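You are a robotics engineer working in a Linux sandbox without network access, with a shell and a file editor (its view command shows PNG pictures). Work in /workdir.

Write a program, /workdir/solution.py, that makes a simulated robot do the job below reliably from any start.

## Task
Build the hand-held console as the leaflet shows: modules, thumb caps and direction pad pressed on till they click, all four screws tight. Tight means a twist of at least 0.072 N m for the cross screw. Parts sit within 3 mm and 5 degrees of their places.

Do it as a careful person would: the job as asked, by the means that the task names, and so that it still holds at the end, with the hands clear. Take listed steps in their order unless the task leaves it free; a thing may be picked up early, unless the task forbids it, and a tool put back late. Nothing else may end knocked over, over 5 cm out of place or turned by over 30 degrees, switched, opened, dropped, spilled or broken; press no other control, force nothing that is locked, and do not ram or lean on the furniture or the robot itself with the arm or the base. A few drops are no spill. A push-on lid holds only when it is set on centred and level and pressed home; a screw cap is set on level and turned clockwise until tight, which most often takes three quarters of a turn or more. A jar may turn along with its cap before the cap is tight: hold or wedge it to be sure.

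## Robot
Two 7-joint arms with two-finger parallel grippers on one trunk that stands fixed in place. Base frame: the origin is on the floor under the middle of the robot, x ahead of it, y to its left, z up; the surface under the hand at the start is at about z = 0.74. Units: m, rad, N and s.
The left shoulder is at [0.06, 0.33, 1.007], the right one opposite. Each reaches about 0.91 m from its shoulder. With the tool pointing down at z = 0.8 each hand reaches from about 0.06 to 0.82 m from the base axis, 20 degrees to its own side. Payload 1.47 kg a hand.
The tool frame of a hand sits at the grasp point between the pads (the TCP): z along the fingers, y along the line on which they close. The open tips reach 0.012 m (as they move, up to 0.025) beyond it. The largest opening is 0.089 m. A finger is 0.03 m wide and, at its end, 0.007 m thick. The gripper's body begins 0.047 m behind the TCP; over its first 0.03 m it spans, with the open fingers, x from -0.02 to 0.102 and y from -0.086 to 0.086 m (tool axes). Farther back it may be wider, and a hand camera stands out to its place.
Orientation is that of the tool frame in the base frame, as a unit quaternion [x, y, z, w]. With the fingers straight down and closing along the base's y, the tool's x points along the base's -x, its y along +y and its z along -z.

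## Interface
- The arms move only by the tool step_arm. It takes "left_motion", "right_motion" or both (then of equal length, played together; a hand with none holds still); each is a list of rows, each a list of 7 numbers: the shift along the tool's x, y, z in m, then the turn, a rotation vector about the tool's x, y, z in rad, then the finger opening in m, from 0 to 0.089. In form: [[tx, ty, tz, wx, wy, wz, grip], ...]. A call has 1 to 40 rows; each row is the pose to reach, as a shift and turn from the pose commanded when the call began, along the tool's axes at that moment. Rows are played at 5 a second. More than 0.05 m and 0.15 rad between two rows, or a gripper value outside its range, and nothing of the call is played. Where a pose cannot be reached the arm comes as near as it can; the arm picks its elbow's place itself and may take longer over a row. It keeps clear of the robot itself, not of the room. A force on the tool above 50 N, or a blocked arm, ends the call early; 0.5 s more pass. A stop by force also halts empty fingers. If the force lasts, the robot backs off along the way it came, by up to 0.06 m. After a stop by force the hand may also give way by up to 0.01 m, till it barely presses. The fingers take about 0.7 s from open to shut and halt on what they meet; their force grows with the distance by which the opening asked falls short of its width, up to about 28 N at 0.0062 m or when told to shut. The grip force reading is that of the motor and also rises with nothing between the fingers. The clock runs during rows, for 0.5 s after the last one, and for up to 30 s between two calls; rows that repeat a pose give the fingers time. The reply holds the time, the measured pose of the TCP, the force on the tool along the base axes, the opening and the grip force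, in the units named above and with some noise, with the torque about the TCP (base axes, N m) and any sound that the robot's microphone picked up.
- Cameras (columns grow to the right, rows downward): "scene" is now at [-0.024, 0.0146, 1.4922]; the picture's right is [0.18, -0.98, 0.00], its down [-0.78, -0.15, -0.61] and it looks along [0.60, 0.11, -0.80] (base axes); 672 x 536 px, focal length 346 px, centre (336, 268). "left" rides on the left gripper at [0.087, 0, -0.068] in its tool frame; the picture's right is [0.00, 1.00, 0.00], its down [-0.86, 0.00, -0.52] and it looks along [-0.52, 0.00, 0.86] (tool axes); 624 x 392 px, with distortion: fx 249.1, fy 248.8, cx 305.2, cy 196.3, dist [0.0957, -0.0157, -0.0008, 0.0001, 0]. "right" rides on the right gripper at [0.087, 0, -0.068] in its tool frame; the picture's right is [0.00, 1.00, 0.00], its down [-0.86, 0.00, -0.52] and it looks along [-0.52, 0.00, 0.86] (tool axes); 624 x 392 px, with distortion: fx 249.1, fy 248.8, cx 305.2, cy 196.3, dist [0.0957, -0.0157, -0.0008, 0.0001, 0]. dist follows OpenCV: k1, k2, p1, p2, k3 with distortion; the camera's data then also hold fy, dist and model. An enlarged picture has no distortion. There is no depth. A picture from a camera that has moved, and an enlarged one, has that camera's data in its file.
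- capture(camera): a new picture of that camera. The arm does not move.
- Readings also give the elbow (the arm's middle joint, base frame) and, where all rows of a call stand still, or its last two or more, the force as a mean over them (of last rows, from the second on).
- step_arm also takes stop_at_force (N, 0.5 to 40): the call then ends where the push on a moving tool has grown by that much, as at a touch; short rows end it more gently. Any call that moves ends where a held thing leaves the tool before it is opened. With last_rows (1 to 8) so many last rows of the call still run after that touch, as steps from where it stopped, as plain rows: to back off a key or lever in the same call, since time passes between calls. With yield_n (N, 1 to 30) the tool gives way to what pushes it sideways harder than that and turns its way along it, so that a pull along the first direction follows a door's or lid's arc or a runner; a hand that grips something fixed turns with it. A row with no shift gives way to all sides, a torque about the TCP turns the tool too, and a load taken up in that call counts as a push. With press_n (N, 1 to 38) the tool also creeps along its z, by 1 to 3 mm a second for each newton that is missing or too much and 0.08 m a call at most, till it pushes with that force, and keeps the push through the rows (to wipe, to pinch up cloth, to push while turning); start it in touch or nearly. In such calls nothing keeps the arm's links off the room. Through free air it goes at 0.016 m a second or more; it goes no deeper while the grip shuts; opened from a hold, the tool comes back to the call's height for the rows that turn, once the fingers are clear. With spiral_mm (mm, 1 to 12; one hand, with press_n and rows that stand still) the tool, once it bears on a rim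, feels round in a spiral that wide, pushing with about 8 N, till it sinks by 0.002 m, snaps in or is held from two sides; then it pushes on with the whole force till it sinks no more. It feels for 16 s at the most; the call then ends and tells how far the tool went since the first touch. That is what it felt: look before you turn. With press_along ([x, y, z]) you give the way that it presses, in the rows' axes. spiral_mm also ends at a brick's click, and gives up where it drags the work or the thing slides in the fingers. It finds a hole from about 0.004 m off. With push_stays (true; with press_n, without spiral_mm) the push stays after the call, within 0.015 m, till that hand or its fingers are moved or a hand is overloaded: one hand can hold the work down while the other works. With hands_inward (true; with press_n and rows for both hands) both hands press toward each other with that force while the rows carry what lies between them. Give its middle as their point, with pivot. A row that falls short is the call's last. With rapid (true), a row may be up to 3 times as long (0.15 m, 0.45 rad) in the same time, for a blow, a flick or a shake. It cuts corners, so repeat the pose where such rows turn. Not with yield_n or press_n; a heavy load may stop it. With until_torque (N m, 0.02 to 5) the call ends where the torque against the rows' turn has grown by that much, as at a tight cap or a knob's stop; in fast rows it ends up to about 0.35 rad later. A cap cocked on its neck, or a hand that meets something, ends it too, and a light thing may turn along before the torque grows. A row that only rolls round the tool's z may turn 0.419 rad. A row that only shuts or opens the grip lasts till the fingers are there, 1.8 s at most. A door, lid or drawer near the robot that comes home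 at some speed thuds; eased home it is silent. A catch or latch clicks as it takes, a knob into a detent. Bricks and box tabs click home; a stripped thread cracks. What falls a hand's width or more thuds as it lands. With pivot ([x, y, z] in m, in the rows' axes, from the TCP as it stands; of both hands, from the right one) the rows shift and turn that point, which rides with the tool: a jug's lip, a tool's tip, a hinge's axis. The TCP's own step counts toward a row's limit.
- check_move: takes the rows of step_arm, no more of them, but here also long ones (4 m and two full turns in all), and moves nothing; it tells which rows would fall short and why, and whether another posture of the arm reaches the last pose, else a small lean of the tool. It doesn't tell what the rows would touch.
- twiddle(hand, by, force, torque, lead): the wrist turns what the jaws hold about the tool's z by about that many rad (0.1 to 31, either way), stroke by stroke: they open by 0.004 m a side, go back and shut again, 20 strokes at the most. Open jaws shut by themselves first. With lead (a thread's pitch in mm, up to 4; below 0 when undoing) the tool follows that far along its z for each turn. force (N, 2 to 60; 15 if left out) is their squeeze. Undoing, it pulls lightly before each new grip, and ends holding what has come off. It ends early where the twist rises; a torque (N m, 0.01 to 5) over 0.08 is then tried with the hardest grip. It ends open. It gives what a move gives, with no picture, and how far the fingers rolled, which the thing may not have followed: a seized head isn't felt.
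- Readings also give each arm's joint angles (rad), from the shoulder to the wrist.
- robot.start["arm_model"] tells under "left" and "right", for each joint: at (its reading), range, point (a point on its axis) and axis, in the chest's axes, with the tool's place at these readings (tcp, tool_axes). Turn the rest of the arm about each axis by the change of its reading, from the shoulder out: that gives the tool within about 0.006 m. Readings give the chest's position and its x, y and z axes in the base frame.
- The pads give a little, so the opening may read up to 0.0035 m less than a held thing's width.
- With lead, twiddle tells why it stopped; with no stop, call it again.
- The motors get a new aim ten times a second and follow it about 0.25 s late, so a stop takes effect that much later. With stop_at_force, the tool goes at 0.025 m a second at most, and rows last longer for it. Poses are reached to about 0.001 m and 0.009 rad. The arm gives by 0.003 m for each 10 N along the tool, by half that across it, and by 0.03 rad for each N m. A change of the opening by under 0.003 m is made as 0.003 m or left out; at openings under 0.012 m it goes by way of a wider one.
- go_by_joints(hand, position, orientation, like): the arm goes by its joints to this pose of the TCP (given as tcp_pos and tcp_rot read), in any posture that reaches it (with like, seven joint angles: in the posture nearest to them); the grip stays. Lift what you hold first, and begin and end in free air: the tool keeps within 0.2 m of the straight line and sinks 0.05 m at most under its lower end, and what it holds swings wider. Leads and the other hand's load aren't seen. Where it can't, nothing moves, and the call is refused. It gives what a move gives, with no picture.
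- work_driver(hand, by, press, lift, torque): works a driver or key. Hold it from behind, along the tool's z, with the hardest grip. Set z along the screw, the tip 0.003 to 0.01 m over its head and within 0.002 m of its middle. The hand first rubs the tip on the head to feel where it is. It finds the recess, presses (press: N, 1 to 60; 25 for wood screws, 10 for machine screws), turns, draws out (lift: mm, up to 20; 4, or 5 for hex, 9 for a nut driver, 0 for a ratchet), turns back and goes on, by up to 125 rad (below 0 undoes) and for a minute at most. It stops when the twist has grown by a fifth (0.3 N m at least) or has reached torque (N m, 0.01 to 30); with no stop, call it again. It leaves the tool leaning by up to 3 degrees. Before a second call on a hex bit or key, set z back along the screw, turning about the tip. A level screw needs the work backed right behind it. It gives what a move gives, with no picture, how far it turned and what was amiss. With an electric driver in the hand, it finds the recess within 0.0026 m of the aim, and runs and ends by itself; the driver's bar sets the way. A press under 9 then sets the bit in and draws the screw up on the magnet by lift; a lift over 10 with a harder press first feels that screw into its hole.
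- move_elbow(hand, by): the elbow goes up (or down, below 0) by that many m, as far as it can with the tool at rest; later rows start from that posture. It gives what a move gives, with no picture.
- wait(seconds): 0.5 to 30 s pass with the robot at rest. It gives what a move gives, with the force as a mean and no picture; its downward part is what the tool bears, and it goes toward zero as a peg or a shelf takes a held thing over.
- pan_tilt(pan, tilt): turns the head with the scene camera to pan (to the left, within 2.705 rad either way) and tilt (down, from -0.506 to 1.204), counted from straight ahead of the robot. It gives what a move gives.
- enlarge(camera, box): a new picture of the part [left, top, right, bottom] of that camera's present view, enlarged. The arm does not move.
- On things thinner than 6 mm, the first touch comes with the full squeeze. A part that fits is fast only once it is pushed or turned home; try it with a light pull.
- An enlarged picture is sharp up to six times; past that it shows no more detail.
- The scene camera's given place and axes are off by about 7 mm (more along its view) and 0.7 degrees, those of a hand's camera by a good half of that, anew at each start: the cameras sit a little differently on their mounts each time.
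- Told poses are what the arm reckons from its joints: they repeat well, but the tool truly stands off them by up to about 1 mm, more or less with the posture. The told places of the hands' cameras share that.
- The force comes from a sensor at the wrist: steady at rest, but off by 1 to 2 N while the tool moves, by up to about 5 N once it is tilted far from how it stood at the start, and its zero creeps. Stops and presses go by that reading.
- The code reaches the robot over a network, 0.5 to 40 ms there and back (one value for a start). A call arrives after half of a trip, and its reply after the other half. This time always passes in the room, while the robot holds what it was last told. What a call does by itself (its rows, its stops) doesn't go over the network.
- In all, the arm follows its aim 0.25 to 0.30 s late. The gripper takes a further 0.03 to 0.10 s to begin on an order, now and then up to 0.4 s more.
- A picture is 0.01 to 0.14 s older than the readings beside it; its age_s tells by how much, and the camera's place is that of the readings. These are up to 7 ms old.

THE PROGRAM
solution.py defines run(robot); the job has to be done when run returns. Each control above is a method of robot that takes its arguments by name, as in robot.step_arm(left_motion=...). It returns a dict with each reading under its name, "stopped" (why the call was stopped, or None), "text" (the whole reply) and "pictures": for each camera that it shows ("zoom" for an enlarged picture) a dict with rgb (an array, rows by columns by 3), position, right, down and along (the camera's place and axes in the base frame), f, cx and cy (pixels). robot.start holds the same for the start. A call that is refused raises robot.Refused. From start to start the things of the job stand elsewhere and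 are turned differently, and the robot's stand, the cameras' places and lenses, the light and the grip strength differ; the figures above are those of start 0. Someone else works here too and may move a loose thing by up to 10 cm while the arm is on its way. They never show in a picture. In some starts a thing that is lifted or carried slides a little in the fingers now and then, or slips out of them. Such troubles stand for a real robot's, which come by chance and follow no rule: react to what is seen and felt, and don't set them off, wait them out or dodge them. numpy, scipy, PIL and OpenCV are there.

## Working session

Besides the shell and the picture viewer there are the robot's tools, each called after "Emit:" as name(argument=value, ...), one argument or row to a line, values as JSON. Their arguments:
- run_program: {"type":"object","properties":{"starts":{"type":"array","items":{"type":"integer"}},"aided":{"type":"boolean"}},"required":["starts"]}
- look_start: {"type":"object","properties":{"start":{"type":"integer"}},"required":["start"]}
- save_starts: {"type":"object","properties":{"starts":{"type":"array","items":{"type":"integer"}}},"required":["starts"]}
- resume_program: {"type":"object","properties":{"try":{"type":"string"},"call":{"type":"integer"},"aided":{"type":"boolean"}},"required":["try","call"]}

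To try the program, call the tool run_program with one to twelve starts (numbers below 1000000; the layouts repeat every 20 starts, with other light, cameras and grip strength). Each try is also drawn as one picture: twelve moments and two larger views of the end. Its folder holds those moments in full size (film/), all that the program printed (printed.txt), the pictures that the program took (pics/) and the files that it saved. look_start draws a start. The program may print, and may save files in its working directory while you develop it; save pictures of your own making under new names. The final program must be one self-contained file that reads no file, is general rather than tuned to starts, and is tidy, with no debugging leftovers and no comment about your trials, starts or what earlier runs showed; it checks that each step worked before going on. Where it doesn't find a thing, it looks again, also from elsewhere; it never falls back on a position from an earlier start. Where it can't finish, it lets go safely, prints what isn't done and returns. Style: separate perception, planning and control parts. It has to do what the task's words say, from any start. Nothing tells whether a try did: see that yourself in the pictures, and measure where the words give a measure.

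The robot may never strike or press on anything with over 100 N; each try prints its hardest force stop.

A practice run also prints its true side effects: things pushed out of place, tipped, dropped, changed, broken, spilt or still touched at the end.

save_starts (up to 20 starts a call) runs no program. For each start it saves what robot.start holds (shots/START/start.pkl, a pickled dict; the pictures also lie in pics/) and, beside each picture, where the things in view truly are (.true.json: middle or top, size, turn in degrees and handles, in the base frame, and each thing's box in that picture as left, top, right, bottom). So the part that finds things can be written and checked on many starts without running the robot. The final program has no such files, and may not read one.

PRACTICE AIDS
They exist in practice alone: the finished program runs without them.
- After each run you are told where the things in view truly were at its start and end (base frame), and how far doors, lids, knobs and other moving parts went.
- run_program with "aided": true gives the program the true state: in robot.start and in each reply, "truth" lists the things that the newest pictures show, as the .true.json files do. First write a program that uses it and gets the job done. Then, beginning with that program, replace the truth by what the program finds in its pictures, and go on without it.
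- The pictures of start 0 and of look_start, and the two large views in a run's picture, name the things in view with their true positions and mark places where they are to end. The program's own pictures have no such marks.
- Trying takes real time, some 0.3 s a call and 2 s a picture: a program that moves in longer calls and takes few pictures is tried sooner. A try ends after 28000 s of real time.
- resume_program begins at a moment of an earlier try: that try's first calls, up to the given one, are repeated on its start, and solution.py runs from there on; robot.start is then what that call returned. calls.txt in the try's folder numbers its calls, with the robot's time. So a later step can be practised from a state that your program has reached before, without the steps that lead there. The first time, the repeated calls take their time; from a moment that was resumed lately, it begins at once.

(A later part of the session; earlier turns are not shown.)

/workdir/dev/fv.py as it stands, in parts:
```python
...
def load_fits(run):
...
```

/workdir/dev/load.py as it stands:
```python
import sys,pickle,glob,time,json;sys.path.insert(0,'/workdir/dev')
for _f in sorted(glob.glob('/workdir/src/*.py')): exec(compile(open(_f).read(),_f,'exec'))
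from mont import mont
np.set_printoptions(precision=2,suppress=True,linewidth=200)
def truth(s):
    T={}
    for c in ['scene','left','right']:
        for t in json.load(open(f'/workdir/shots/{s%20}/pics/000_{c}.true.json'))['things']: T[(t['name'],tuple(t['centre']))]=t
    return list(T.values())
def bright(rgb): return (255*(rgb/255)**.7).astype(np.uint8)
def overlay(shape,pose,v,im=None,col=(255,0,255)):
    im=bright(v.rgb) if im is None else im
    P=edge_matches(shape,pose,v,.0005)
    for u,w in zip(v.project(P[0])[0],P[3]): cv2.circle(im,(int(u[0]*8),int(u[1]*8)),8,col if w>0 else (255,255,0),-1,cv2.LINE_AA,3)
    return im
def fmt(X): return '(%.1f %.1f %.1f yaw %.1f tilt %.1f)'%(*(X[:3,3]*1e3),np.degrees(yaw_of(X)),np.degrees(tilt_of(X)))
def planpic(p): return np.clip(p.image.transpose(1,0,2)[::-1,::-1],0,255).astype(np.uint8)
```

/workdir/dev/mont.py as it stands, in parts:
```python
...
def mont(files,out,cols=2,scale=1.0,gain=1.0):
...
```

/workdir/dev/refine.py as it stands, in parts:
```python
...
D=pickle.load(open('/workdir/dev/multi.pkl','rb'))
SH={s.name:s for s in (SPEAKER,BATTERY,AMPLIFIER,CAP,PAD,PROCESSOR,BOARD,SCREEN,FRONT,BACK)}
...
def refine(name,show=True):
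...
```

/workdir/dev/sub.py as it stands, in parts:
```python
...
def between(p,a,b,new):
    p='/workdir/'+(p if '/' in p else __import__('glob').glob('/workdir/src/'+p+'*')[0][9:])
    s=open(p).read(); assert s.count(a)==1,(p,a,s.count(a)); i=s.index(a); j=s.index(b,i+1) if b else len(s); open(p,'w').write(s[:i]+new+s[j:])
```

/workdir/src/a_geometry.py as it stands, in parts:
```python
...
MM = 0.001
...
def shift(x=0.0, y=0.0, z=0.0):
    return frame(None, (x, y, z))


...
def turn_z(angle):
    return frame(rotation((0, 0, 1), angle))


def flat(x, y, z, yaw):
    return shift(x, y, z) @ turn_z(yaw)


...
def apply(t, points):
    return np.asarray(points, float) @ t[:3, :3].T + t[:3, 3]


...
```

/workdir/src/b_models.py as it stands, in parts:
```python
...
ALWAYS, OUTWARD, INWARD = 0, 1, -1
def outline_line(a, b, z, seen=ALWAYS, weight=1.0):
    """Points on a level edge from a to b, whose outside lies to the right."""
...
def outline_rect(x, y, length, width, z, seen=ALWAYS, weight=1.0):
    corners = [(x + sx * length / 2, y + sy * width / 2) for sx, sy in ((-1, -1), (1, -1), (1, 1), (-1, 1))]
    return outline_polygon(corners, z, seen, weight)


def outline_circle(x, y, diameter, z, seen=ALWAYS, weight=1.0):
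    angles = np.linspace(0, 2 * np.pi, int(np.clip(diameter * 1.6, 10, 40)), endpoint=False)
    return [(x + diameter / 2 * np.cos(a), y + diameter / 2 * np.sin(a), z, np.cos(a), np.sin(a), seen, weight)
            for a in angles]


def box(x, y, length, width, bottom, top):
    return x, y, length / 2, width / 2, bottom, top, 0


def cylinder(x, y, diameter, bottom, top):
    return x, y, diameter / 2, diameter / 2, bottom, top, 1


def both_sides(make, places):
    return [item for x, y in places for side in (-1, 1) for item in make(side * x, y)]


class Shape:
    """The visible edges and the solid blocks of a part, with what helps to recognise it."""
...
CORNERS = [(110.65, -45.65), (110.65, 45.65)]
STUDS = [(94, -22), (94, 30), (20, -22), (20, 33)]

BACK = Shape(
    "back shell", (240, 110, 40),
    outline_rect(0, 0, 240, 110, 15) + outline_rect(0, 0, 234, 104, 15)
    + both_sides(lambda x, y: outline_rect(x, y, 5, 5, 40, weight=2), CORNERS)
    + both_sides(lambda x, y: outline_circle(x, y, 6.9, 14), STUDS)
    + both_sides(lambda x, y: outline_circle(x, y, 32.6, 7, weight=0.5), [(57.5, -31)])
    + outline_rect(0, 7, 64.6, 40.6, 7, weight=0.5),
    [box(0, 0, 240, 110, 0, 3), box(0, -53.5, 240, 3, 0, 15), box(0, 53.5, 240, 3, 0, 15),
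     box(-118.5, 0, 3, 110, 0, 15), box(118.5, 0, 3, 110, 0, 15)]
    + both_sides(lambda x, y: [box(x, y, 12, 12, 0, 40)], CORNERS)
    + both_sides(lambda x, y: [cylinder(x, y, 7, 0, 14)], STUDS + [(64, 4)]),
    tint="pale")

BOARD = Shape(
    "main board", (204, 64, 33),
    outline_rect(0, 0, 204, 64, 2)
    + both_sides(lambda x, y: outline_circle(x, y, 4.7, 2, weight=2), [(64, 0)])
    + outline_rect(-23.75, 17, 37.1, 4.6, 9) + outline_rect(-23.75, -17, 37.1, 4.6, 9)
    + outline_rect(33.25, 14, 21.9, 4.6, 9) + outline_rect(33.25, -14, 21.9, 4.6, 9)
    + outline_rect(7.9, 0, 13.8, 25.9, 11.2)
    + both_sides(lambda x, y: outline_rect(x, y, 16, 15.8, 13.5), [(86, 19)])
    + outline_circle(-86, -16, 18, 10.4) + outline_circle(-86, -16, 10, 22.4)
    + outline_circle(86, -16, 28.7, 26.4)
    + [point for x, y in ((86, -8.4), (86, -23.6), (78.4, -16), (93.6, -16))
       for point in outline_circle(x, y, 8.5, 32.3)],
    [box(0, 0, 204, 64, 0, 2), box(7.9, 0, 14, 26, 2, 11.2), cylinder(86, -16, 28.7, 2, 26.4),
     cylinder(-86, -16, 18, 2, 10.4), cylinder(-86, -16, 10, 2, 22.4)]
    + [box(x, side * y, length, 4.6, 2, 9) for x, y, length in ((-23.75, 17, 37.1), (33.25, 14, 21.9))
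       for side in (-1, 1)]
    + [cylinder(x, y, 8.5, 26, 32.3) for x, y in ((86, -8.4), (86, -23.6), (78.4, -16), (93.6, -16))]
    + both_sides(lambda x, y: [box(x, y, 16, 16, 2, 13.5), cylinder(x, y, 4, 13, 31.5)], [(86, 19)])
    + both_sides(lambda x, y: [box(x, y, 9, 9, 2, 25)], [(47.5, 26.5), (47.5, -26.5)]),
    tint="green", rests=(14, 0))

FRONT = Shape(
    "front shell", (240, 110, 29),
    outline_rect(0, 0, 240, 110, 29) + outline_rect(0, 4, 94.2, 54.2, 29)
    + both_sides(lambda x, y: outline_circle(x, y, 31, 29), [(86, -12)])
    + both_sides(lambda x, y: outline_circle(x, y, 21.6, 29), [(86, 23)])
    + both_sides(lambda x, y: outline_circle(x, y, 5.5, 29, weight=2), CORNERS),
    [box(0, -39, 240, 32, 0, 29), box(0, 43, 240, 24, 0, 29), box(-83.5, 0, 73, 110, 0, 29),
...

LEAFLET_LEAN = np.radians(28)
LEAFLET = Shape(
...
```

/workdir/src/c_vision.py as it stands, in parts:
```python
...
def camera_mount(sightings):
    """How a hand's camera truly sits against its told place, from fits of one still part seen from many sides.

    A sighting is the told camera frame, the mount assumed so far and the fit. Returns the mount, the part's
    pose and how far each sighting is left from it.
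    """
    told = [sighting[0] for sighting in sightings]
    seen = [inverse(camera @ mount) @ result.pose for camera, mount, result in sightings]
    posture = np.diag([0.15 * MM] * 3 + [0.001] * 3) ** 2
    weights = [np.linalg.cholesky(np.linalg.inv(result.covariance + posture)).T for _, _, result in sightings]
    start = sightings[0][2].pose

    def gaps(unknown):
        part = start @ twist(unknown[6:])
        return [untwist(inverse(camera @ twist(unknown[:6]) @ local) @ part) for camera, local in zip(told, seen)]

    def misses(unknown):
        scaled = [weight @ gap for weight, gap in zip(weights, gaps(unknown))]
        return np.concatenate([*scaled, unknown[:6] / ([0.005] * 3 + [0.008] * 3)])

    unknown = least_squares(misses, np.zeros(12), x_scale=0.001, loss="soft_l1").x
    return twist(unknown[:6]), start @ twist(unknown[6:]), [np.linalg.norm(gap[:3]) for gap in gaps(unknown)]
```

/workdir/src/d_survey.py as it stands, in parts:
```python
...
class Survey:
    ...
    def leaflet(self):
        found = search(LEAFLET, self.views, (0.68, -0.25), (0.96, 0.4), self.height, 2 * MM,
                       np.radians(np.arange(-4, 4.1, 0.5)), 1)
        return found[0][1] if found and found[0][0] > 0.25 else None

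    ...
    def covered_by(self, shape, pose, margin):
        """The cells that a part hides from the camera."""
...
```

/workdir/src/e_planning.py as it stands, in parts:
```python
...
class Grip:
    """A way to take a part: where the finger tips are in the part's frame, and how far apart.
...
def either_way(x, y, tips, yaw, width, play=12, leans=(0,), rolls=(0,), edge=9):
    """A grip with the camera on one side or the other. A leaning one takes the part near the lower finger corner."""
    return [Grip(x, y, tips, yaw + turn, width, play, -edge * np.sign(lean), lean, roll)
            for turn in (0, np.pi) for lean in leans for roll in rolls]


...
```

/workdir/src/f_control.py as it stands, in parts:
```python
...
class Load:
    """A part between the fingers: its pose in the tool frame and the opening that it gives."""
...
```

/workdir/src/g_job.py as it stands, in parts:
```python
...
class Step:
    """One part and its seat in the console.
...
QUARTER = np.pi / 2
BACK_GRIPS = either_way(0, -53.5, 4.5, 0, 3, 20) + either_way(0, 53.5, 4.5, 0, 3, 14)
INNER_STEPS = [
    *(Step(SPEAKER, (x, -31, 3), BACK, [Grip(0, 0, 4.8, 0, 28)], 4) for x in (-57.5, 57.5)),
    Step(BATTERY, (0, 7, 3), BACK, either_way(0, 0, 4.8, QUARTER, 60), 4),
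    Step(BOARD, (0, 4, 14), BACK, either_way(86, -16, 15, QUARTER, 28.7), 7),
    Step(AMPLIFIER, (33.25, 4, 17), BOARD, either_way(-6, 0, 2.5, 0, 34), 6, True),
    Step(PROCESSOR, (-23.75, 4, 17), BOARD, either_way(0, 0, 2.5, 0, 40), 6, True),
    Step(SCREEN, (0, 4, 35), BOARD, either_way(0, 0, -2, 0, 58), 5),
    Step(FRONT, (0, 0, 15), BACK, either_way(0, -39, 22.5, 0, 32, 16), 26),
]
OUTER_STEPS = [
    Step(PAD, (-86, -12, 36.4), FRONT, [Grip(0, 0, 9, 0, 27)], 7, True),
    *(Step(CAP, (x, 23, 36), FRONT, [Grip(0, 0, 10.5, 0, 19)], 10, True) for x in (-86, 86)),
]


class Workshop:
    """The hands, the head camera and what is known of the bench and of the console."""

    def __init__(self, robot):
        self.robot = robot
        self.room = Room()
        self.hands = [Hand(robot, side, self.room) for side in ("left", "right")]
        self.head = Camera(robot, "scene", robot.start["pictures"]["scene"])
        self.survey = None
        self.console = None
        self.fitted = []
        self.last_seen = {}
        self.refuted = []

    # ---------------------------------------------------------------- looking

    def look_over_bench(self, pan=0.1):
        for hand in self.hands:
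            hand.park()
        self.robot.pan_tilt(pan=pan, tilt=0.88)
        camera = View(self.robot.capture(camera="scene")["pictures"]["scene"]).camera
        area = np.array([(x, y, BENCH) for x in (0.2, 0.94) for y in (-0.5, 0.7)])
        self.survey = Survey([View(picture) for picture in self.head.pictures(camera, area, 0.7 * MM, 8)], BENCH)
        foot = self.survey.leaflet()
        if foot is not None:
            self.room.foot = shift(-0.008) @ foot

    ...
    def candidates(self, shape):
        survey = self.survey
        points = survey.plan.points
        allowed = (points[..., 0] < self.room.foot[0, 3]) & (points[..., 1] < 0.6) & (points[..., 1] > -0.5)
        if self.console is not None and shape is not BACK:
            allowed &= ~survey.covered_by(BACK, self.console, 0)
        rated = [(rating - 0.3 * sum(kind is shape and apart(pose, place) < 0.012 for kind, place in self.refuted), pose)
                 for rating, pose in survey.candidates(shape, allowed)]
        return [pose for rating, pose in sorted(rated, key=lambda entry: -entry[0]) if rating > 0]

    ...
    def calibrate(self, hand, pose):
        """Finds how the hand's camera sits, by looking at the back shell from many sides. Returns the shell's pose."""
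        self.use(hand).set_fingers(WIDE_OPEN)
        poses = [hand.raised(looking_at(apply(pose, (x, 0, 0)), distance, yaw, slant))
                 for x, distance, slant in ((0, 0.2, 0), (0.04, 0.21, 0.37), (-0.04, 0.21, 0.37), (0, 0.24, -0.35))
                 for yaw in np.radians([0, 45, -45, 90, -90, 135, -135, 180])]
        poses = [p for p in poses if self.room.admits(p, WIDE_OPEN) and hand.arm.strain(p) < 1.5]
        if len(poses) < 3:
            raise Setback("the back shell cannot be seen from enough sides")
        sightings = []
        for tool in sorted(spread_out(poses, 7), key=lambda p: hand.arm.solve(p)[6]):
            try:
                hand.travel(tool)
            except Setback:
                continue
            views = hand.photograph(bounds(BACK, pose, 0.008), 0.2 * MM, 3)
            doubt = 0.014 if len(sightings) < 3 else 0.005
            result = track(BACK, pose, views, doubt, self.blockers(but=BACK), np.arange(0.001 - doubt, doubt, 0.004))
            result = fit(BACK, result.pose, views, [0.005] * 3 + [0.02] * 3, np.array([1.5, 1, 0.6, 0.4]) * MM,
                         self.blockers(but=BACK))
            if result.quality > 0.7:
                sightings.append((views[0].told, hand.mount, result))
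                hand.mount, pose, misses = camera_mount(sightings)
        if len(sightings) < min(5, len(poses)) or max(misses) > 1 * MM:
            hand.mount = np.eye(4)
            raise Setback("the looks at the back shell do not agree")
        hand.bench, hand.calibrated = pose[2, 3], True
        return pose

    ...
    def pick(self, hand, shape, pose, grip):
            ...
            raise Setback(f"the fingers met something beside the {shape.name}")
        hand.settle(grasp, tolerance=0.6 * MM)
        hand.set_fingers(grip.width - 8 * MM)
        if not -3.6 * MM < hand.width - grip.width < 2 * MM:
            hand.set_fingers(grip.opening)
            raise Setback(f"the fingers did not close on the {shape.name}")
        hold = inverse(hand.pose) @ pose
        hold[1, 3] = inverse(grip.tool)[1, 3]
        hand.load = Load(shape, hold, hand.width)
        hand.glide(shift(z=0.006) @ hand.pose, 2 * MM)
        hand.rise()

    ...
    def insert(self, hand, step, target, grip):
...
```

View /workdir/pics/m.png

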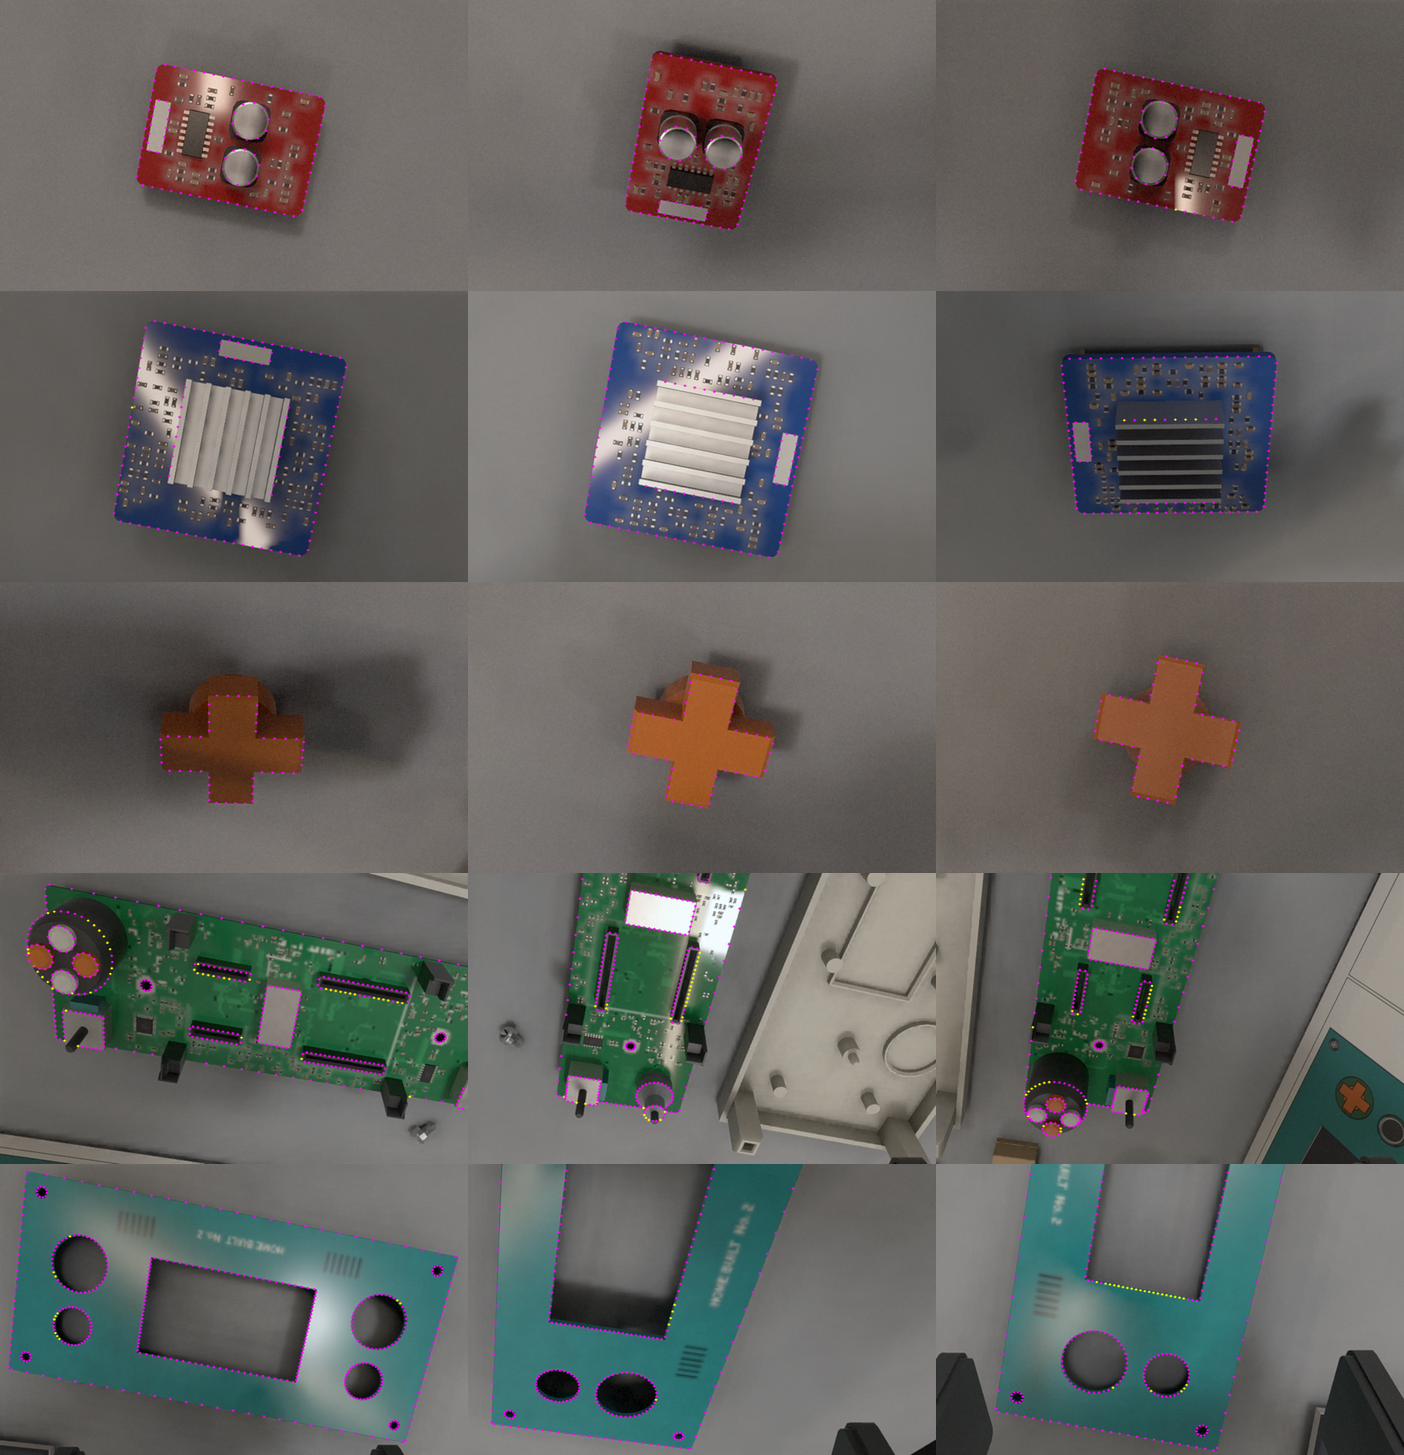

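```bash
cd /workdir && cat > dev/x7.py <<'E'
import sys
exec(open('/workdir/dev/refine.py').read().split("if __name__")[0])
exec(open('/workdir/dev/fv.py').read().split("if __name__")[0].split('\n',1)[1])
F,views=load_fits('011')
E=[e for e in F if e[1]=='back shell' and e[0]=='fit']
mountL=D['main board'][2][0][1];mountR=D['speaker'][2][0][1]
VL=[];VR=[]
for e in E:
    for v,x in zip(views(e),e[4]): (VL if v.n<47 else VR).append((dict(x[1],rgb=v.rgb),mountL if v.n<47 else mountR,x[3]))
s=SH['back shell']
for V,b,X in ((VL,.73920,flat(.5741,.1063,.7392,np.radians(-92.1))),(VR,.7381,flat(.5712,.1081,.7381,np.radians(-91.6)))):
    D['back shell']=(X,b,V);refine('back shell')
for z in (28,30):
    SH['main board']=Shape('b',(204,64,33),outline_rect(0,0,204,64,1.8)+both_sides(lambda x, y: outline_circle(x, y, 4.5, 2.1, weight=2), [(64, 0)])+outline_circle(86,-16,28.5,z)+outline_circle(86,-16,28.5,2,OUTWARD)
      +both_sides(lambda x,y: outline_circle(x,y,4,31.5),[(86,19)])+outline_circle(-86,-16,4,28.5),[box(0,0,204,64,0,1.8),cylinder(86,-16,28,2,z)],rests=(14,0))
    r=refine('main board')
s,pose,views,vs,eyes=r
mont([overlay(s,shift(*vs[eyes[k]])@pose,views[k]) for k in range(len(views))][:6],'/workdir/pics/m.png',3,.9)
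E
python3 dev/x7.py | awk '!/line n.*(110\.|108\.|113\.)/ || NR%4==0'
```

```text
back shell (574.0 106.4 739.3 yaw -92.1 tilt 0.0) bench 739.2 view shifts rms [0.23 0.33 0.09]
   line n[ 0 -1] [  0. -55.  15.] out 0.01 up 0.05 agree 0.98
   line n[1 0] [120.   0.  15.] out 0.03 up -0.20 agree 0.93
   line n[0 1] [-0. 55. 15.] out 0.12 up -0.35 agree 0.99
   line n[-1  0] [-120.    0.   15.] out 0.18 up -0.24 agree 0.92
   line n[ 0 -1] [  0. -52.  15.] out -0.01 up -0.38 agree 0.96
   line n[1 0] [117.   0.  15.] out 0.01 up -0.43 agree 0.97
   line n[0 1] [-0. 52. 15.] out 0.08 up -0.75 agree 0.93
   line n[-1  0] [-117.   -0.   15.] out 0.09 up -0.33 agree 0.99
   line n[0 1] [-110.6  -43.2   40. ] out 0.18 up 0.33 agree 0.93
   line n[0 1] [110.6 -43.2  40. ] out 0.09 up -0.12 agree 1.00
   line n[0 1] [-110.6   48.2   40. ] out -0.01 up -0.05 agree 0.92
   line n[0 1] [110.6  48.2  40. ] out 0.10 up -0.22 agree 0.93
   circle d6.9 [-94. -22.  14.] out -0.03 up -0.09 agree 0.93
   circle d6.9 [ 94. -22.  14.] out -0.03 up -0.32 agree 0.97
   circle d6.9 [-94.  30.  14.] out -0.03 up -0.13 agree 0.99
   circle d6.9 [94. 30. 14.] out -0.03 up -0.22 agree 0.98
   circle d6.9 [-20. -22.  14.] out -0.04 up -0.22 agree 0.95
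   circle d6.9 [ 20. -22.  14.] out -0.05 up -0.28 agree 0.98
   circle d6.9 [-20.  33.  14.] out -0.02 up -0.31 agree 0.97
   circle d6.9 [20. 33. 14.] out -0.03 up -0.35 agree 0.98
   circle d32.6 [-57.5 -31.    7. ] out -0.37 up 0.19 agree 0.65
   circle d32.6 [ 57.5 -31.    7. ] out 0.02 up 1.08 agree 0.64
   line n[ 0 -1] [ -0.  -13.3   7. ] out -0.64 up 1.49 agree 0.99
   line n[1 0] [32.3  7.   7. ] out 0.26 up 0.87 agree 0.91
   line n[0 1] [ 0.  27.3  7. ] out -0.52 up 0.28 agree 0.69
   line n[-1  0] [-32.3   7.    7. ] out 0.20 up -0.29 agree 0.55
back shell (571.3 108.1 738.1 yaw -91.6 tilt 0.1) bench 738.1 view shifts rms [0.17 0.16 0.26]
   line n[ 0 -1] [  0. -55.  15.] out 0.08 up -0.06 agree 0.98
   line n[1 0] [120.   0.  15.] out 0.04 up -0.13 agree 0.95
   line n[0 1] [-0. 55. 15.] out 0.09 up -0.15 agree 0.97
   line n[-1  0] [-120.    0.   15.] out 0.16 up -0.04 agree 0.93
   line n[ 0 -1] [  0. -52.  15.] out 0.08 up -0.40 agree 0.96
   line n[1 0] [117.   0.  15.] out 0.02 up -0.38 agree 0.98
   line n[0 1] [-0. 52. 15.] out 0.02 up -0.40 agree 0.96
   line n[-1  0] [-117.   -0.   15.] out 0.13 up -0.18 agree 1.00
   line n[-1  0] [-113.2  -45.6   40. ] out 0.27 up -0.08 agree 1.00
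   line n[-1  0] [108.2 -45.6  40. ] out 0.09 up 0.18 agree 1.00
   line n[-1  0] [-113.2   45.6   40. ] out 0.41 up -0.12 agree 0.86
   line n[-1  0] [108.2  45.6  40. ] out 0.11 up 0.09 agree 1.00
   circle d6.9 [-94. -22.  14.] out -0.05 up 0.03 agree 0.92
   circle d6.9 [ 94. -22.  14.] out -0.07 up -0.22 agree 0.93
   circle d6.9 [-94.  30.  14.] out -0.03 up 0.04 agree 0.92
   circle d6.9 [94. 30. 14.] out -0.03 up -0.20 agree 0.98
   circle d6.9 [-20. -22.  14.] out -0.05 up -0.15 agree 0.94
   circle d6.9 [ 20. -22.  14.] out -0.03 up -0.19 agree 0.90
   circle d6.9 [-20.  33.  14.] out -0.03 up -0.15 agree 0.89
   circle d6.9 [20. 33. 14.] out -0.03 up -0.22 agree 0.94
   circle d32.6 [-57.5 -31.    7. ] out -0.37 up 0.26 agree 0.67
   circle d32.6 [ 57.5 -31.    7. ] out -1.04 up -1.54 agree 0.53
   line n[ 0 -1] [ -0.  -13.3   7. ] out -0.68 up 1.14 agree 0.94
   line n[1 0] [32.3  7.   7. ] out 0.28 up 0.96 agree 0.96
   line n[0 1] [ 0.  27.3  7. ] out -0.25 up -1.24 agree 0.88
   line n[-1  0] [-32.3   7.    7. ] out -0.75 up 0.98 agree 0.79
main board (688.3 120.9 753.5 yaw -89.7 tilt 0.1) bench 739.2 view shifts rms [0.2  0.27 0.09]
   line n[ 0 -1] [ -0.  -32.    1.8] out 0.21 up -0.29 agree 0.89
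   line n[1 0] [102.   -0.    1.8] out 0.03 up 0.35 agree 0.82
   line n[0 1] [ 0.  32.   1.8] out 0.04 up 0.18 agree 0.84
   line n[-1  0] [-102.     0.     1.8] out -0.06 up 0.47 agree 0.87
   circle d4.5 [-64.    0.    2.1] out -0.02 up 0.14 agree 0.96
   circle d4.5 [64.   0.   2.1] out -0.00 up 0.24 agree 1.00
   circle d28.5 [ 86. -16.  28.] out 0.07 up -0.71 agree 0.34
   circle d28.5 [ 86. -16.   2.] out 0.06 up 0.20 agree 0.96
   circle d4.0 [-86.   19.   31.5] out -0.81 up 0.07 agree 0.55
   circle d4.0 [86.  19.  31.5] out -0.35 up 0.71 agree 0.37
   circle d4.0 [-86.  -16.   28.5] out -0.75 up 0.12 agree 0.65
main board (688.3 120.9 753.4 yaw -89.7 tilt 0.0) bench 739.2 view shifts rms [0.21 0.26 0.09]
   line n[ 0 -1] [ -0.  -32.    1.8] out 0.20 up -0.19 agree 0.90
   line n[1 0] [102.   -0.    1.8] out -0.04 up 0.61 agree 0.86
   line n[0 1] [ 0.  32.   1.8] out 0.03 up 0.30 agree 0.85
   line n[-1  0] [-102.     0.     1.8] out -0.06 up 0.53 agree 0.88
   circle d4.5 [-64.    0.    2.1] out -0.02 up 0.23 agree 0.98
   circle d4.5 [64.   0.   2.1] out 0.00 up 0.38 agree 1.00
   circle d28.5 [ 86. -16.  30.] out 0.12 up -1.85 agree 0.30
   circle d28.5 [ 86. -16.   2.] out 0.10 up 0.41 agree 0.96
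   circle d4.0 [-86.   19.   31.5] out -0.81 up 0.15 agree 0.57
   circle d4.0 [86.  19.  31.5] out -0.79 up 0.26 agree 0.60
   circle d4.0 [-86.  -16.   28.5] out -0.75 up 0.20 agree 0.65
```

```bash
cd /workdir && python3 - <<'E'
import sys; sys.path.insert(0,'dev'); from sub import *
between('b_','BACK = Shape(','LEAFLET_LEAN =','''BACK = Shape(
    "back shell", (240, 110, 39),
    outline_rect(0, 0, 240.2, 110.1, 14) + outline_rect(0, 0, 234.1, 104.1, 13.8)
    + both_sides(lambda x, y: outline_rect(x, y, 5.2, 5.2, 39.1, weight=2), CORNERS)
    + both_sides(lambda x, y: outline_circle(x, y, 6.85, 13), STUDS)
    + both_sides(lambda x, y: outline_circle(x, y, 32, 6.6, weight=0.3), [(57.5, -31)])
    + outline_rect(0, 7, 64.6, 40, 7, weight=0.3),
    [box(0, 0, 240, 110, 0, 3), box(0, -53.5, 240, 3, 0, 14), box(0, 53.5, 240, 3, 0, 14),
     box(-118.5, 0, 3, 110, 0, 14), box(118.5, 0, 3, 110, 0, 14)]
    + both_sides(lambda x, y: [box(x, y, 12, 12, 0, 39)], CORNERS)
    + both_sides(lambda x, y: [cylinder(x, y, 7, 0, 13)], STUDS + [(64, 4)]),
    tint="pale")

BOARD = Shape(
    "main board", (204, 64, 32),
    outline_rect(0, 0, 204, 64.1, 1.5)
    + both_sides(lambda x, y: outline_circle(x, y, 4.5, 1.7, weight=2), [(64, 0)])
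    + outline_rect(-23.75, 17, 37.2, 4.9, 8.6) + outline_rect(-23.75, -17, 37.2, 4.9, 8.6)
    + outline_rect(33.15, 14, 21.9, 4.9, 8.6) + outline_rect(33.15, -14, 21.9, 4.9, 8.6)
    + outline_rect(7.95, 0, 13.9, 25.8, 11.1)
    + both_sides(lambda x, y: outline_rect(x, y, 15.9, 15.7, 13.6), [(86, 19)])
    + outline_circle(-86, -16, 18.1, 10.1) + outline_circle(-86, -16, 10, 22.1)
    + outline_circle(86, -16, 28.6, 1.7, OUTWARD)
    + [point for x, y in BUTTONS for point in outline_circle(x, y, 8.5, 32.1)],
    [box(0, 0, 204, 64, 0, 1.6), box(7.95, 0, 14, 26, 1.6, 11), cylinder(86, -16, 28.6, 1.6, 28),
     cylinder(-86, -16, 18, 1.6, 10), cylinder(-86, -16, 10, 1.6, 22)]
    + [box(x, side * y, length, 4.9, 1.6, 8.6) for x, y, length in ((-23.75, 17, 37.2), (33.15, 14, 21.9))
       for side in (-1, 1)]
    + [cylinder(x, y, 8.5, 28, 32) for x, y in BUTTONS]
    + both_sides(lambda x, y: [box(x, y, 16, 16, 1.6, 13.6), cylinder(x, y, 4, 13, 31)], [(86, 19)])
    + both_sides(lambda x, y: [box(x, y, 9, 9, 1.6, 24.5)], [(47.5, 26.5), (47.5, -26.5)]),
    tint="green", rests=(14, 0))

FRONT = Shape(
    "front shell", (240, 110, 28),
    outline_rect(0, 0, 240.2, 109.9, 28) + outline_rect(0, 4, 94.2, 54.1, 28.2)
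    + both_sides(lambda x, y: outline_circle(x, y, 31, 28.2), [(86, -12)])
    + both_sides(lambda x, y: outline_circle(x, y, 21.7, 28.2), [(86, 23)])
    + both_sides(lambda x, y: outline_circle(x, y, 5.5, 28.3, weight=2), CORNERS),
    [box(0, -39, 240, 32, 0, 28), box(0, 43, 240, 24, 0, 28), box(-83.5, 0, 73, 110, 0, 28),
     box(83.5, 0, 73, 110, 0, 28)],
    tint="teal")

SCREEN = Shape(
    "screen", (100, 58, 6),
    outline_rect(0, 0, 99.2, 57.4, 6.1) + outline_rect(0, 0, 99.8, 58, 0, OUTWARD, 0.5),
    [box(0, 0, 100, 58, 0, 6)], period=np.pi, tint="dark", rests=(14, 0))

BATTERY = Shape(
    "battery", (60, 36, 9.4),
    outline_rect(0, 0, 58.6, 34.85, 9.35) + outline_rect(0, 0, 59.9, 36, 0, OUTWARD, 0.5)
    + outline_line((-21.6, -17), (-21.6, 17), 9.35, weight=0.5),
    [box(0, 0, 60, 36, 0, 9)], tint="taped")

SPEAKER = Shape(
    "speaker", (28, 28, 8.6),
    outline_circle(0, 0, 27.9, 8.6) + outline_circle(0, 0, 24.8, 8.6, weight=0.5),
    [cylinder(0, 0, 28, 0, 8.6)], period=0, tint="dark")

PROCESSOR = Shape(
    "processor module", (40, 40, 15),
    outline_rect(0, 0, 40, 40, 7.6) + outline_rect(0, -17.6, 10.1, 3.15, 7.7, weight=2)
    + [point for x in (-10, 10) for point in outline_line((x, -10), (x, 10), 14.6)],
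    [box(0, 0, 40, 40, 6, 7.6), box(0, 0, 20, 20, 7.6, 14.6)], tint="blue")

AMPLIFIER = Shape(
    "amplifier module", (24, 34, 15),
    outline_rect(0, 0, 24, 34, 7.6) + outline_rect(0, -14.6, 10.1, 3.15, 7.7, weight=2)
    + both_sides(lambda x, y: outline_circle(x, y, 6.9, 14.4), [(4.4, 3)]),
    [box(0, 0, 24, 34, 6, 7.6)] + both_sides(lambda x, y: [cylinder(x, y, 6.9, 7.6, 14.4)], [(4.4, 3)]),
    tint="red")

CAP = Shape(
    "thumb cap", (19, 19, 15),
    outline_circle(0, 0, 19, 15) + outline_circle(0, 0, 14.8, 0, OUTWARD, 0.5),
    [cylinder(0, 0, 19, 12.5, 15), cylinder(0, 0, 14.8, 0, 13)], period=0, tint="dark")

PAD = Shape(
    "direction pad", (27, 27, 14),
    [point for k in range(4) for a, b, z in (((4.3, -4.3), (13.5, -4.3), 14), ((13.5, -4.3), (13.5, 4.3), 13.4),
                                            ((13.5, 4.3), (4.3, 4.3), 14))
     for point in outline_line(*apply(turn_z(k * np.pi / 2), [(*a, 0), (*b, 0)])[:, :2], z)],
    [box(0, 0, 27, 8.6, 6, 13.6), box(0, 0, 8.6, 27, 6, 13.6), cylinder(0, 0, 16.5, 0, 6)],
    period=np.pi / 2, tint="orange")

''')
sub('b_','STUDS = [(94, -22), (94, 30), (20, -22), (20, 33)]','STUDS = [(94, -22), (94, 30), (20, -22), (20, 33)]\nBUTTONS = [(86, -8.4), (86, -23.6), (78.4, -16), (93.6, -16)]')
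between('g_','BACK_GRIPS =','class Workshop','''BACK_GRIPS = either_way(0, -53.5, 4.5, 0, 3, 20) + either_way(0, 53.5, 4.5, 0, 3, 14)
INNER_STEPS = [
    *(Step(SPEAKER, (x, -31, 3), BACK, [Grip(0, 0, 3.8, 0, 28)], 4) for x in (-57.5, 57.5)),
    Step(BATTERY, (0, 7, 3), BACK, either_way(0, 0, 3.8, QUARTER, 60), 4),
    Step(BOARD, (0, 4, 13), BACK, either_way(86, -16, 15, QUARTER, 28.6), 7),
    Step(AMPLIFIER, (33.15, 4, 15.6), BOARD, either_way(-6, 0, 2.5, 0, 34), 6, True),
    Step(PROCESSOR, (-23.75, 4, 15.6), BOARD, either_way(0, 0, 2.5, 0, 40), 6, True),
    Step(SCREEN, (0, 4, 33), BOARD, either_way(0, 0, -2, 0, 58), 5),
    Step(FRONT, (0, 0, 14), BACK, either_way(0, -39, 21.5, 0, 32, 16), 26),
]
OUTER_STEPS = [
    Step(PAD, (-86, -12, 35), FRONT, [Grip(0, 0, 9, 0, 27)], 7, True),
    *(Step(CAP, (x, 23, 35), FRONT, [Grip(0, 0, 10.5, 0, 19)], 10, True) for x in (-86, 86)),
]


''')
sub('g_','''        rated = [(rating - 0.3''','''        for kind, place in self.taken:
            allowed &= ~survey.covered_by(kind, place, 0)
        rated = [(rating - 0.3''')
sub('g_','        self.refuted = []\n','        self.refuted = []\n        self.taken = []\n')
sub('g_','''        foot = self.survey.leaflet()''','''        self.taken = []
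        foot = self.survey.leaflet()''')
sub('g_','''        hand.load = Load(shape, hold, hand.width)
''','''        hand.load = Load(shape, hold, hand.width)
        self.taken.append((shape, pose))
''')
sub('g_','''        for kind, place in self.taken:
            allowed &= ~survey.covered_by(kind, place, 0)
''','''        for place in [place for kind, place in self.taken if kind is shape]:
            allowed &= ~survey.covered_by(shape, place, 4 * MM)
''')
E
python3 dev/refine.py ba di | head -24; ./mk m1
```

```text
battery (384.0 -46.1 738.6 yaw 127.2 tilt 0.0) bench 738.1 view shifts rms [0.21 0.13 0.08]
   line n[ 0 -1] [  0.  -17.4   9.3] out -0.00 up 0.41 agree 0.99
   line n[1 0] [29.3 -0.   9.3] out -0.37 up 0.38 agree 0.99
   line n[0 1] [ 0.  17.4  9.3] out -0.05 up 0.35 agree 0.99
   line n[-1  0] [-29.3   0.    9.3] out -0.33 up 0.51 agree 1.00
   line n[ 0 -1] [ -0. -18.   0.] out -0.04 up 0.09 agree 0.96
   line n[1 0] [29.9  0.   0. ] out 0.03 up 0.21 agree 0.89
   line n[0 1] [ 0. 18.  0.] out 0.00 up 0.00 agree 0.00
   line n[-1  0] [-29.9  -0.    0. ] out 0.05 up 0.24 agree 0.63
   line n[1 0] [-21.6   0.    9.3] out 0.07 up 0.39 agree 0.91
direction pad (517.0 -82.6 738.7 yaw 13.0 tilt 0.0) bench 738.1 view shifts rms [0.21 0.19 0.09]
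   line n[ 0 -1] [ 8.9 -4.3 14. ] out 0.02 up 0.32 agree 1.00
   line n[1 0] [13.5  0.  13.4] out -0.02 up 0.19 agree 1.00
   line n[0 1] [ 8.9  4.3 14. ] out 0.00 up 0.33 agree 0.97
   line n[1 0] [ 4.3  8.9 14. ] out -0.05 up 0.38 agree 1.00
   line n[0 1] [ 0.  13.5 13.4] out 0.01 up 0.21 agree 1.00
   line n[-1  0] [-4.3  8.9 14. ] out -0.05 up 0.31 agree 1.00
   line n[0 1] [-8.9  4.3 14. ] out 0.03 up 0.31 agree 0.90
   line n[-1  0] [-13.5   0.   13.4] out -0.02 up 0.17 agree 1.00
   line n[ 0 -1] [-8.9 -4.3 14. ] out 0.02 up 0.31 agree 1.00
   line n[-1  0] [-4.3 -8.9 14. ] out -0.01 up 0.29 agree 0.97
   line n[ 0 -1] [ -0.  -13.5  13.4] out 0.01 up 0.20 agree 1.00
   line n[1 0] [ 4.3 -8.9 14. ] out 0.01 up 0.33 agree 0.97
```

Emit:
run_program(
  starts=[0],
)

```text
start 0: the program ran to its end; ended at 89 s after 81 calls; force stops 0; side effects: none; picture: runs/015_start0/film.png
truly, at the start (base frame, m): beige back shell middle [0.573, 0.107, 0.76], turned -92.0 degrees; silver flat battery middle [0.385, -0.046, 0.745], turned 127.0 degrees; green main board middle [0.687, 0.122, 0.77], turned -90.0 degrees; black screen middle [0.632, 0.345, 0.757], turned -59.0 degrees; teal front shell middle [0.445, 0.411, 0.754], turned -63.0 degrees; round speaker middle [0.665, -0.201, 0.744], turned 134.0 degrees; round speaker middle [0.461, -0.31, 0.744], turned 36.0 degrees; blue processor module middle [0.424, 0.12, 0.747], turned -41.0 degrees; red amplifier module middle [0.542, -0.322, 0.747], turned -96.0 degrees; black thumb cap middle [0.591, -0.218, 0.748], turned -160.0 degrees; black thumb cap middle [0.413, -0.238, 0.748], turned -40.0 degrees; orange direction pad middle [0.518, -0.083, 0.747], turned 12.0 degrees; cross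 screw middle [0.656, -0.18, 0.744], turned 110.0 degrees; cross screw middle [0.765, -0.036, 0.744], turned -73.0 degrees; cross screw middle [0.606, -0.064, 0.744], turned 72.0 degrees; screw block middle [0.654, -0.085, 0.747], turned -90.0 degrees
truly, at the end (base frame, m): beige back shell middle [0.573, 0.107, 0.76], turned -92.0 degrees; silver flat battery middle [0.385, -0.046, 0.745], turned 127.0 degrees; green main board middle [0.687, 0.122, 0.77], turned -90.0 degrees; black screen middle [0.632, 0.345, 0.757], turned -59.0 degrees; teal front shell middle [0.445, 0.411, 0.754], turned -63.0 degrees; round speaker middle [0.665, -0.201, 0.744], turned 134.0 degrees; round speaker middle [0.461, -0.31, 0.744], turned 36.0 degrees; blue processor module middle [0.424, 0.12, 0.747], turned -41.0 degrees; red amplifier module middle [0.542, -0.322, 0.747], turned -96.0 degrees; black thumb cap middle [0.591, -0.218, 0.748], turned -160.0 degrees; black thumb cap middle [0.413, -0.238, 0.748], turned -40.0 degrees; orange direction pad middle [0.518, -0.083, 0.747], turned 12.0 degrees; cross screw middle [0.744, 0.202, 0.744], turned 135.0 degrees; cross screw middle [0.656, -0.18, 0.744], turned 110.0 degrees; cross screw middle [0.765, -0.036, 0.744], turned -73.0 degrees; cross screw middle [0.606, -0.064, 0.744], turned 72.0 degrees
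calibrate < set_up < main < run Setback('the looks at the back shell do not agree')
```

```bash
cd /workdir && grep "mount\|  fit\|> " runs/015_start0/log.txt | cut -c1-200 | tail -34
```

```text
> candidates back shell [8s]
> find back shell [9s]
> candidates back shell [9s]
> inspect back shell (572.9 105.6 737.2 yaw 87.7 tilt 1.0)  [10s]
> calibrate left (570.2 107.1 736.7 yaw -91.7 tilt 0.2) [18s]
    fit back shell [23, 24] (577.3 107.0 736.5 yaw -91.7 tilt 0.3) q0.95 s528  moved [-0.    0.    0.    0.29 -0.   -0.01]
    mount [0. 0. 0. 0. 0. 0.] (577.3 107.0 736.5 yaw -91.7 tilt 0.3) [0.]
    fit back shell [26, 27] (575.0 108.2 735.5 yaw -91.8 tilt 0.3) q0.91 s477  moved [ 0.    0.    0.01  0.09  0.12 -0.02]
    mount [-1.72 -1.33 -0.68  5.75 -1.76  1.56] (574.7 105.0 736.9 yaw -91.8 tilt 0.1) [0.   0.01]
    fit back shell [29, 30, 31] (575.5 105.8 737.0 yaw -91.8 tilt 0.1) q0.93 s365  moved [-0.   -0.    0.    0.02  0.03  0.  ]
    mount [-0.55 -1.75 -3.49  4.08 -1.66  3.72] (574.2 106.2 739.6 yaw -91.9 tilt 0.0) [0.04 0.03 0.07]
    fit back shell [34, 35, 36] (573.8 106.7 739.8 yaw -91.9 tilt 0.1) q0.88 s467  moved [-0.   -0.   -0.    0.1   0.02  0.02]
    mount [-0.51 -1.87 -4.08  4.07 -2.11  6.99] (574.0 106.2 740.2 yaw -92.1 tilt 0.1) [0.09 0.1  0.12 0.21]
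    fit back shell [38, 39] (574.0 106.3 740.2 yaw -92.1 tilt 0.0) q0.95 s562  moved [ 0.   -0.   -0.   -0.01  0.02 -0.  ]
    mount [-0.54 -1.92 -4.07  3.82 -1.82  7.16] (574.0 106.3 740.2 yaw -92.1 tilt 0.0) [0.08 0.1  0.11 0.23 0.03]
    fit back shell [41, 42] (574.0 105.9 740.2 yaw -92.1 tilt 0.1) q0.92 s357  moved [-0.   -0.    0.01 -0.77 -0.03 -0.06]
    mount [-0.56 -1.93 -4.2   3.9  -1.8   7.67] (574.0 106.2 740.3 yaw -92.1 tilt 0.0) [0.11 0.1  0.11 0.2  0.1  0.18]
    fit back shell [45, 46, 47] (573.8 106.2 739.8 yaw -92.1 tilt 0.0) q0.93 s361  moved [ 0.   -0.   -0.   -0.04  0.04  0.  ]
    mount [-0.57 -1.94 -4.16  4.01 -1.46  6.8 ] (574.0 106.2 740.3 yaw -92.1 tilt 0.0) [0.12 0.1  0.15 0.23 0.15 0.15 0.53]
> calibrate right (574.0 106.2 740.3 yaw -92.1 tilt 0.0) [43s]
    fit back shell [57, 58] (572.7 108.9 736.9 yaw -92.0 tilt 0.4) q0.91 s461  moved [ 0.   -0.    0.01  0.04  0.03  0.01]
    mount [0. 0. 0. 0. 0. 0.] (572.7 108.9 736.9 yaw -92.0 tilt 0.4) [0.]
    fit back shell [60, 61, 62] (572.6 108.4 735.7 yaw -92.1 tilt 0.2) q0.92 s363  moved [-0.    0.   -0.    0.1  -0.01 -0.  ]
    mount [ 1.04  0.18 -0.34  3.12 -5.57 -2.02] (572.2 108.8 736.5 yaw -92.0 tilt 0.1) [0.29 0.23]
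    fit back shell [64, 65] (572.8 106.8 736.4 yaw -92.0 tilt 0.2) q0.96 s388  moved [0.   0.   0.   0.12 0.05 0.01]
    mount [-0.36  0.49 -3.02  1.44 -3.55 -7.69] (571.2 107.6 738.9 yaw -91.7 tilt 0.1) [0.41 0.23 0.21]
    fit back shell [68, 69] (570.0 109.1 739.1 yaw -91.5 tilt 0.1) q0.89 s472  moved [ 0.   -0.    0.   -0.04  0.03  0.02]
    mount [-0.22  0.43 -2.81  2.39 -3.   -5.56] (571.2 108.0 738.9 yaw -91.8 tilt 0.1) [0.34 0.33 0.59 1.39]
    fit back shell [72, 73] (571.1 108.0 738.8 yaw -91.7 tilt 0.2) q0.94 s528  moved [ 0.    0.   -0.    0.11 -0.01  0.01]
    mount [-0.19  0.21 -2.84  1.62 -2.89 -6.81] (571.2 108.0 738.8 yaw -91.7 tilt 0.1) [0.35 0.37 0.65 1.31 0.02]
    fit back shell [75, 76] (571.6 107.3 738.5 yaw -91.7 tilt 0.1) q0.88 s499  moved [ 0.   -0.   -0.   -0.07 -0.01 -0.  ]
    mount [-0.06  0.4  -3.16  1.76 -3.85 -4.8 ] (571.2 107.9 739.1 yaw -91.8 tilt 0.1) [0.41 0.3  0.61 1.43 0.23 0.53]
    fit back shell [79, 80, 81] (571.8 107.0 739.1 yaw -91.9 tilt 0.2) q0.83 s437  moved [ 0.    0.   -0.    0.42  0.02 -0.  ]
    mount [-0.13  0.4  -2.69  1.38 -2.87 -6.5 ] (571.4 107.8 738.7 yaw -91.7 tilt 0.1) [0.48 0.29 0.51 1.52 0.54 0.45 0.47]
```

```bash
cd /workdir && python3 - <<'E'
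import sys; sys.path.insert(0,'dev'); from sub import *
sub('g_','or max(misses) > 1 * MM:','or np.median(misses) > 1.2 * MM:')
sub('c_','np.diag([0.15 * MM] * 3 + [0.001] * 3)','np.diag([0.3 * MM] * 3 + [0.0015] * 3)')
sub('b_','outline_rect(0, 0, 58.6, 34.85, 9.35)','outline_rect(0, 0, 58, 34.8, 9.4)')
sub('b_','(-21.6, 17), 9.35,','(-21.6, 17), 9.4,')
E
./mk m1
```

```text
(no output)
```

Emit:
run_program(
  starts=[0],
)

```text
start 0: the program ran to its end; ended at 114 s after 96 calls; force stops 0; side effects: none; picture: runs/016_start0/film.png
truly, at the start (base frame, m): beige back shell middle [0.573, 0.107, 0.76], turned -92.0 degrees; silver flat battery middle [0.385, -0.046, 0.745], turned 127.0 degrees; green main board middle [0.687, 0.122, 0.77], turned -90.0 degrees; black screen middle [0.632, 0.345, 0.757], turned -59.0 degrees; teal front shell middle [0.445, 0.411, 0.754], turned -63.0 degrees; round speaker middle [0.665, -0.201, 0.744], turned 134.0 degrees; round speaker middle [0.461, -0.31, 0.744], turned 36.0 degrees; blue processor module middle [0.424, 0.12, 0.747], turned -41.0 degrees; red amplifier module middle [0.542, -0.322, 0.747], turned -96.0 degrees; black thumb cap middle [0.591, -0.218, 0.748], turned -160.0 degrees; black thumb cap middle [0.413, -0.238, 0.748], turned -40.0 degrees; orange direction pad middle [0.518, -0.083, 0.747], turned 12.0 degrees; cross screw middle [0.656, -0.18, 0.744], turned 110.0 degrees; cross screw middle [0.765, -0.036, 0.744], turned -73.0 degrees; cross screw middle [0.606, -0.064, 0.744], turned 72.0 degrees; screw block middle [0.654, -0.085, 0.747], turned -90.0 degrees
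truly, at the end (base frame, m): beige back shell middle [0.573, 0.107, 0.76], turned -92.0 degrees; silver flat battery middle [0.385, -0.046, 0.745], turned 127.0 degrees; green main board middle [0.687, 0.122, 0.77], turned -90.0 degrees; black screen middle [0.632, 0.345, 0.757], turned -59.0 degrees; teal front shell middle [0.445, 0.411, 0.754], turned -63.0 degrees; round speaker middle [0.668, -0.196, 0.744], turned 138.0 degrees; round speaker middle [0.461, -0.31, 0.744], turned 36.0 degrees; blue processor module middle [0.424, 0.12, 0.747], turned -41.0 degrees; red amplifier module middle [0.542, -0.322, 0.747], turned -96.0 degrees; black thumb cap middle [0.591, -0.218, 0.748], turned -160.0 degrees; black thumb cap middle [0.413, -0.238, 0.748], turned -40.0 degrees; orange direction pad middle [0.518, -0.083, 0.747], turned 12.0 degrees; cross screw middle [0.641, -0.184, 0.744], turned -179.0 degrees; cross screw middle [0.606, -0.064, 0.744], turned 72.0 degrees; cross screwdriver middle [0.72, -0.157, 0.755], turned -91.0 degrees; screw block middle [0.654, -0.085, 0.747], turned -90.0 degrees
pick < install < main < run Setback('the fingers did not close on the speaker')
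```

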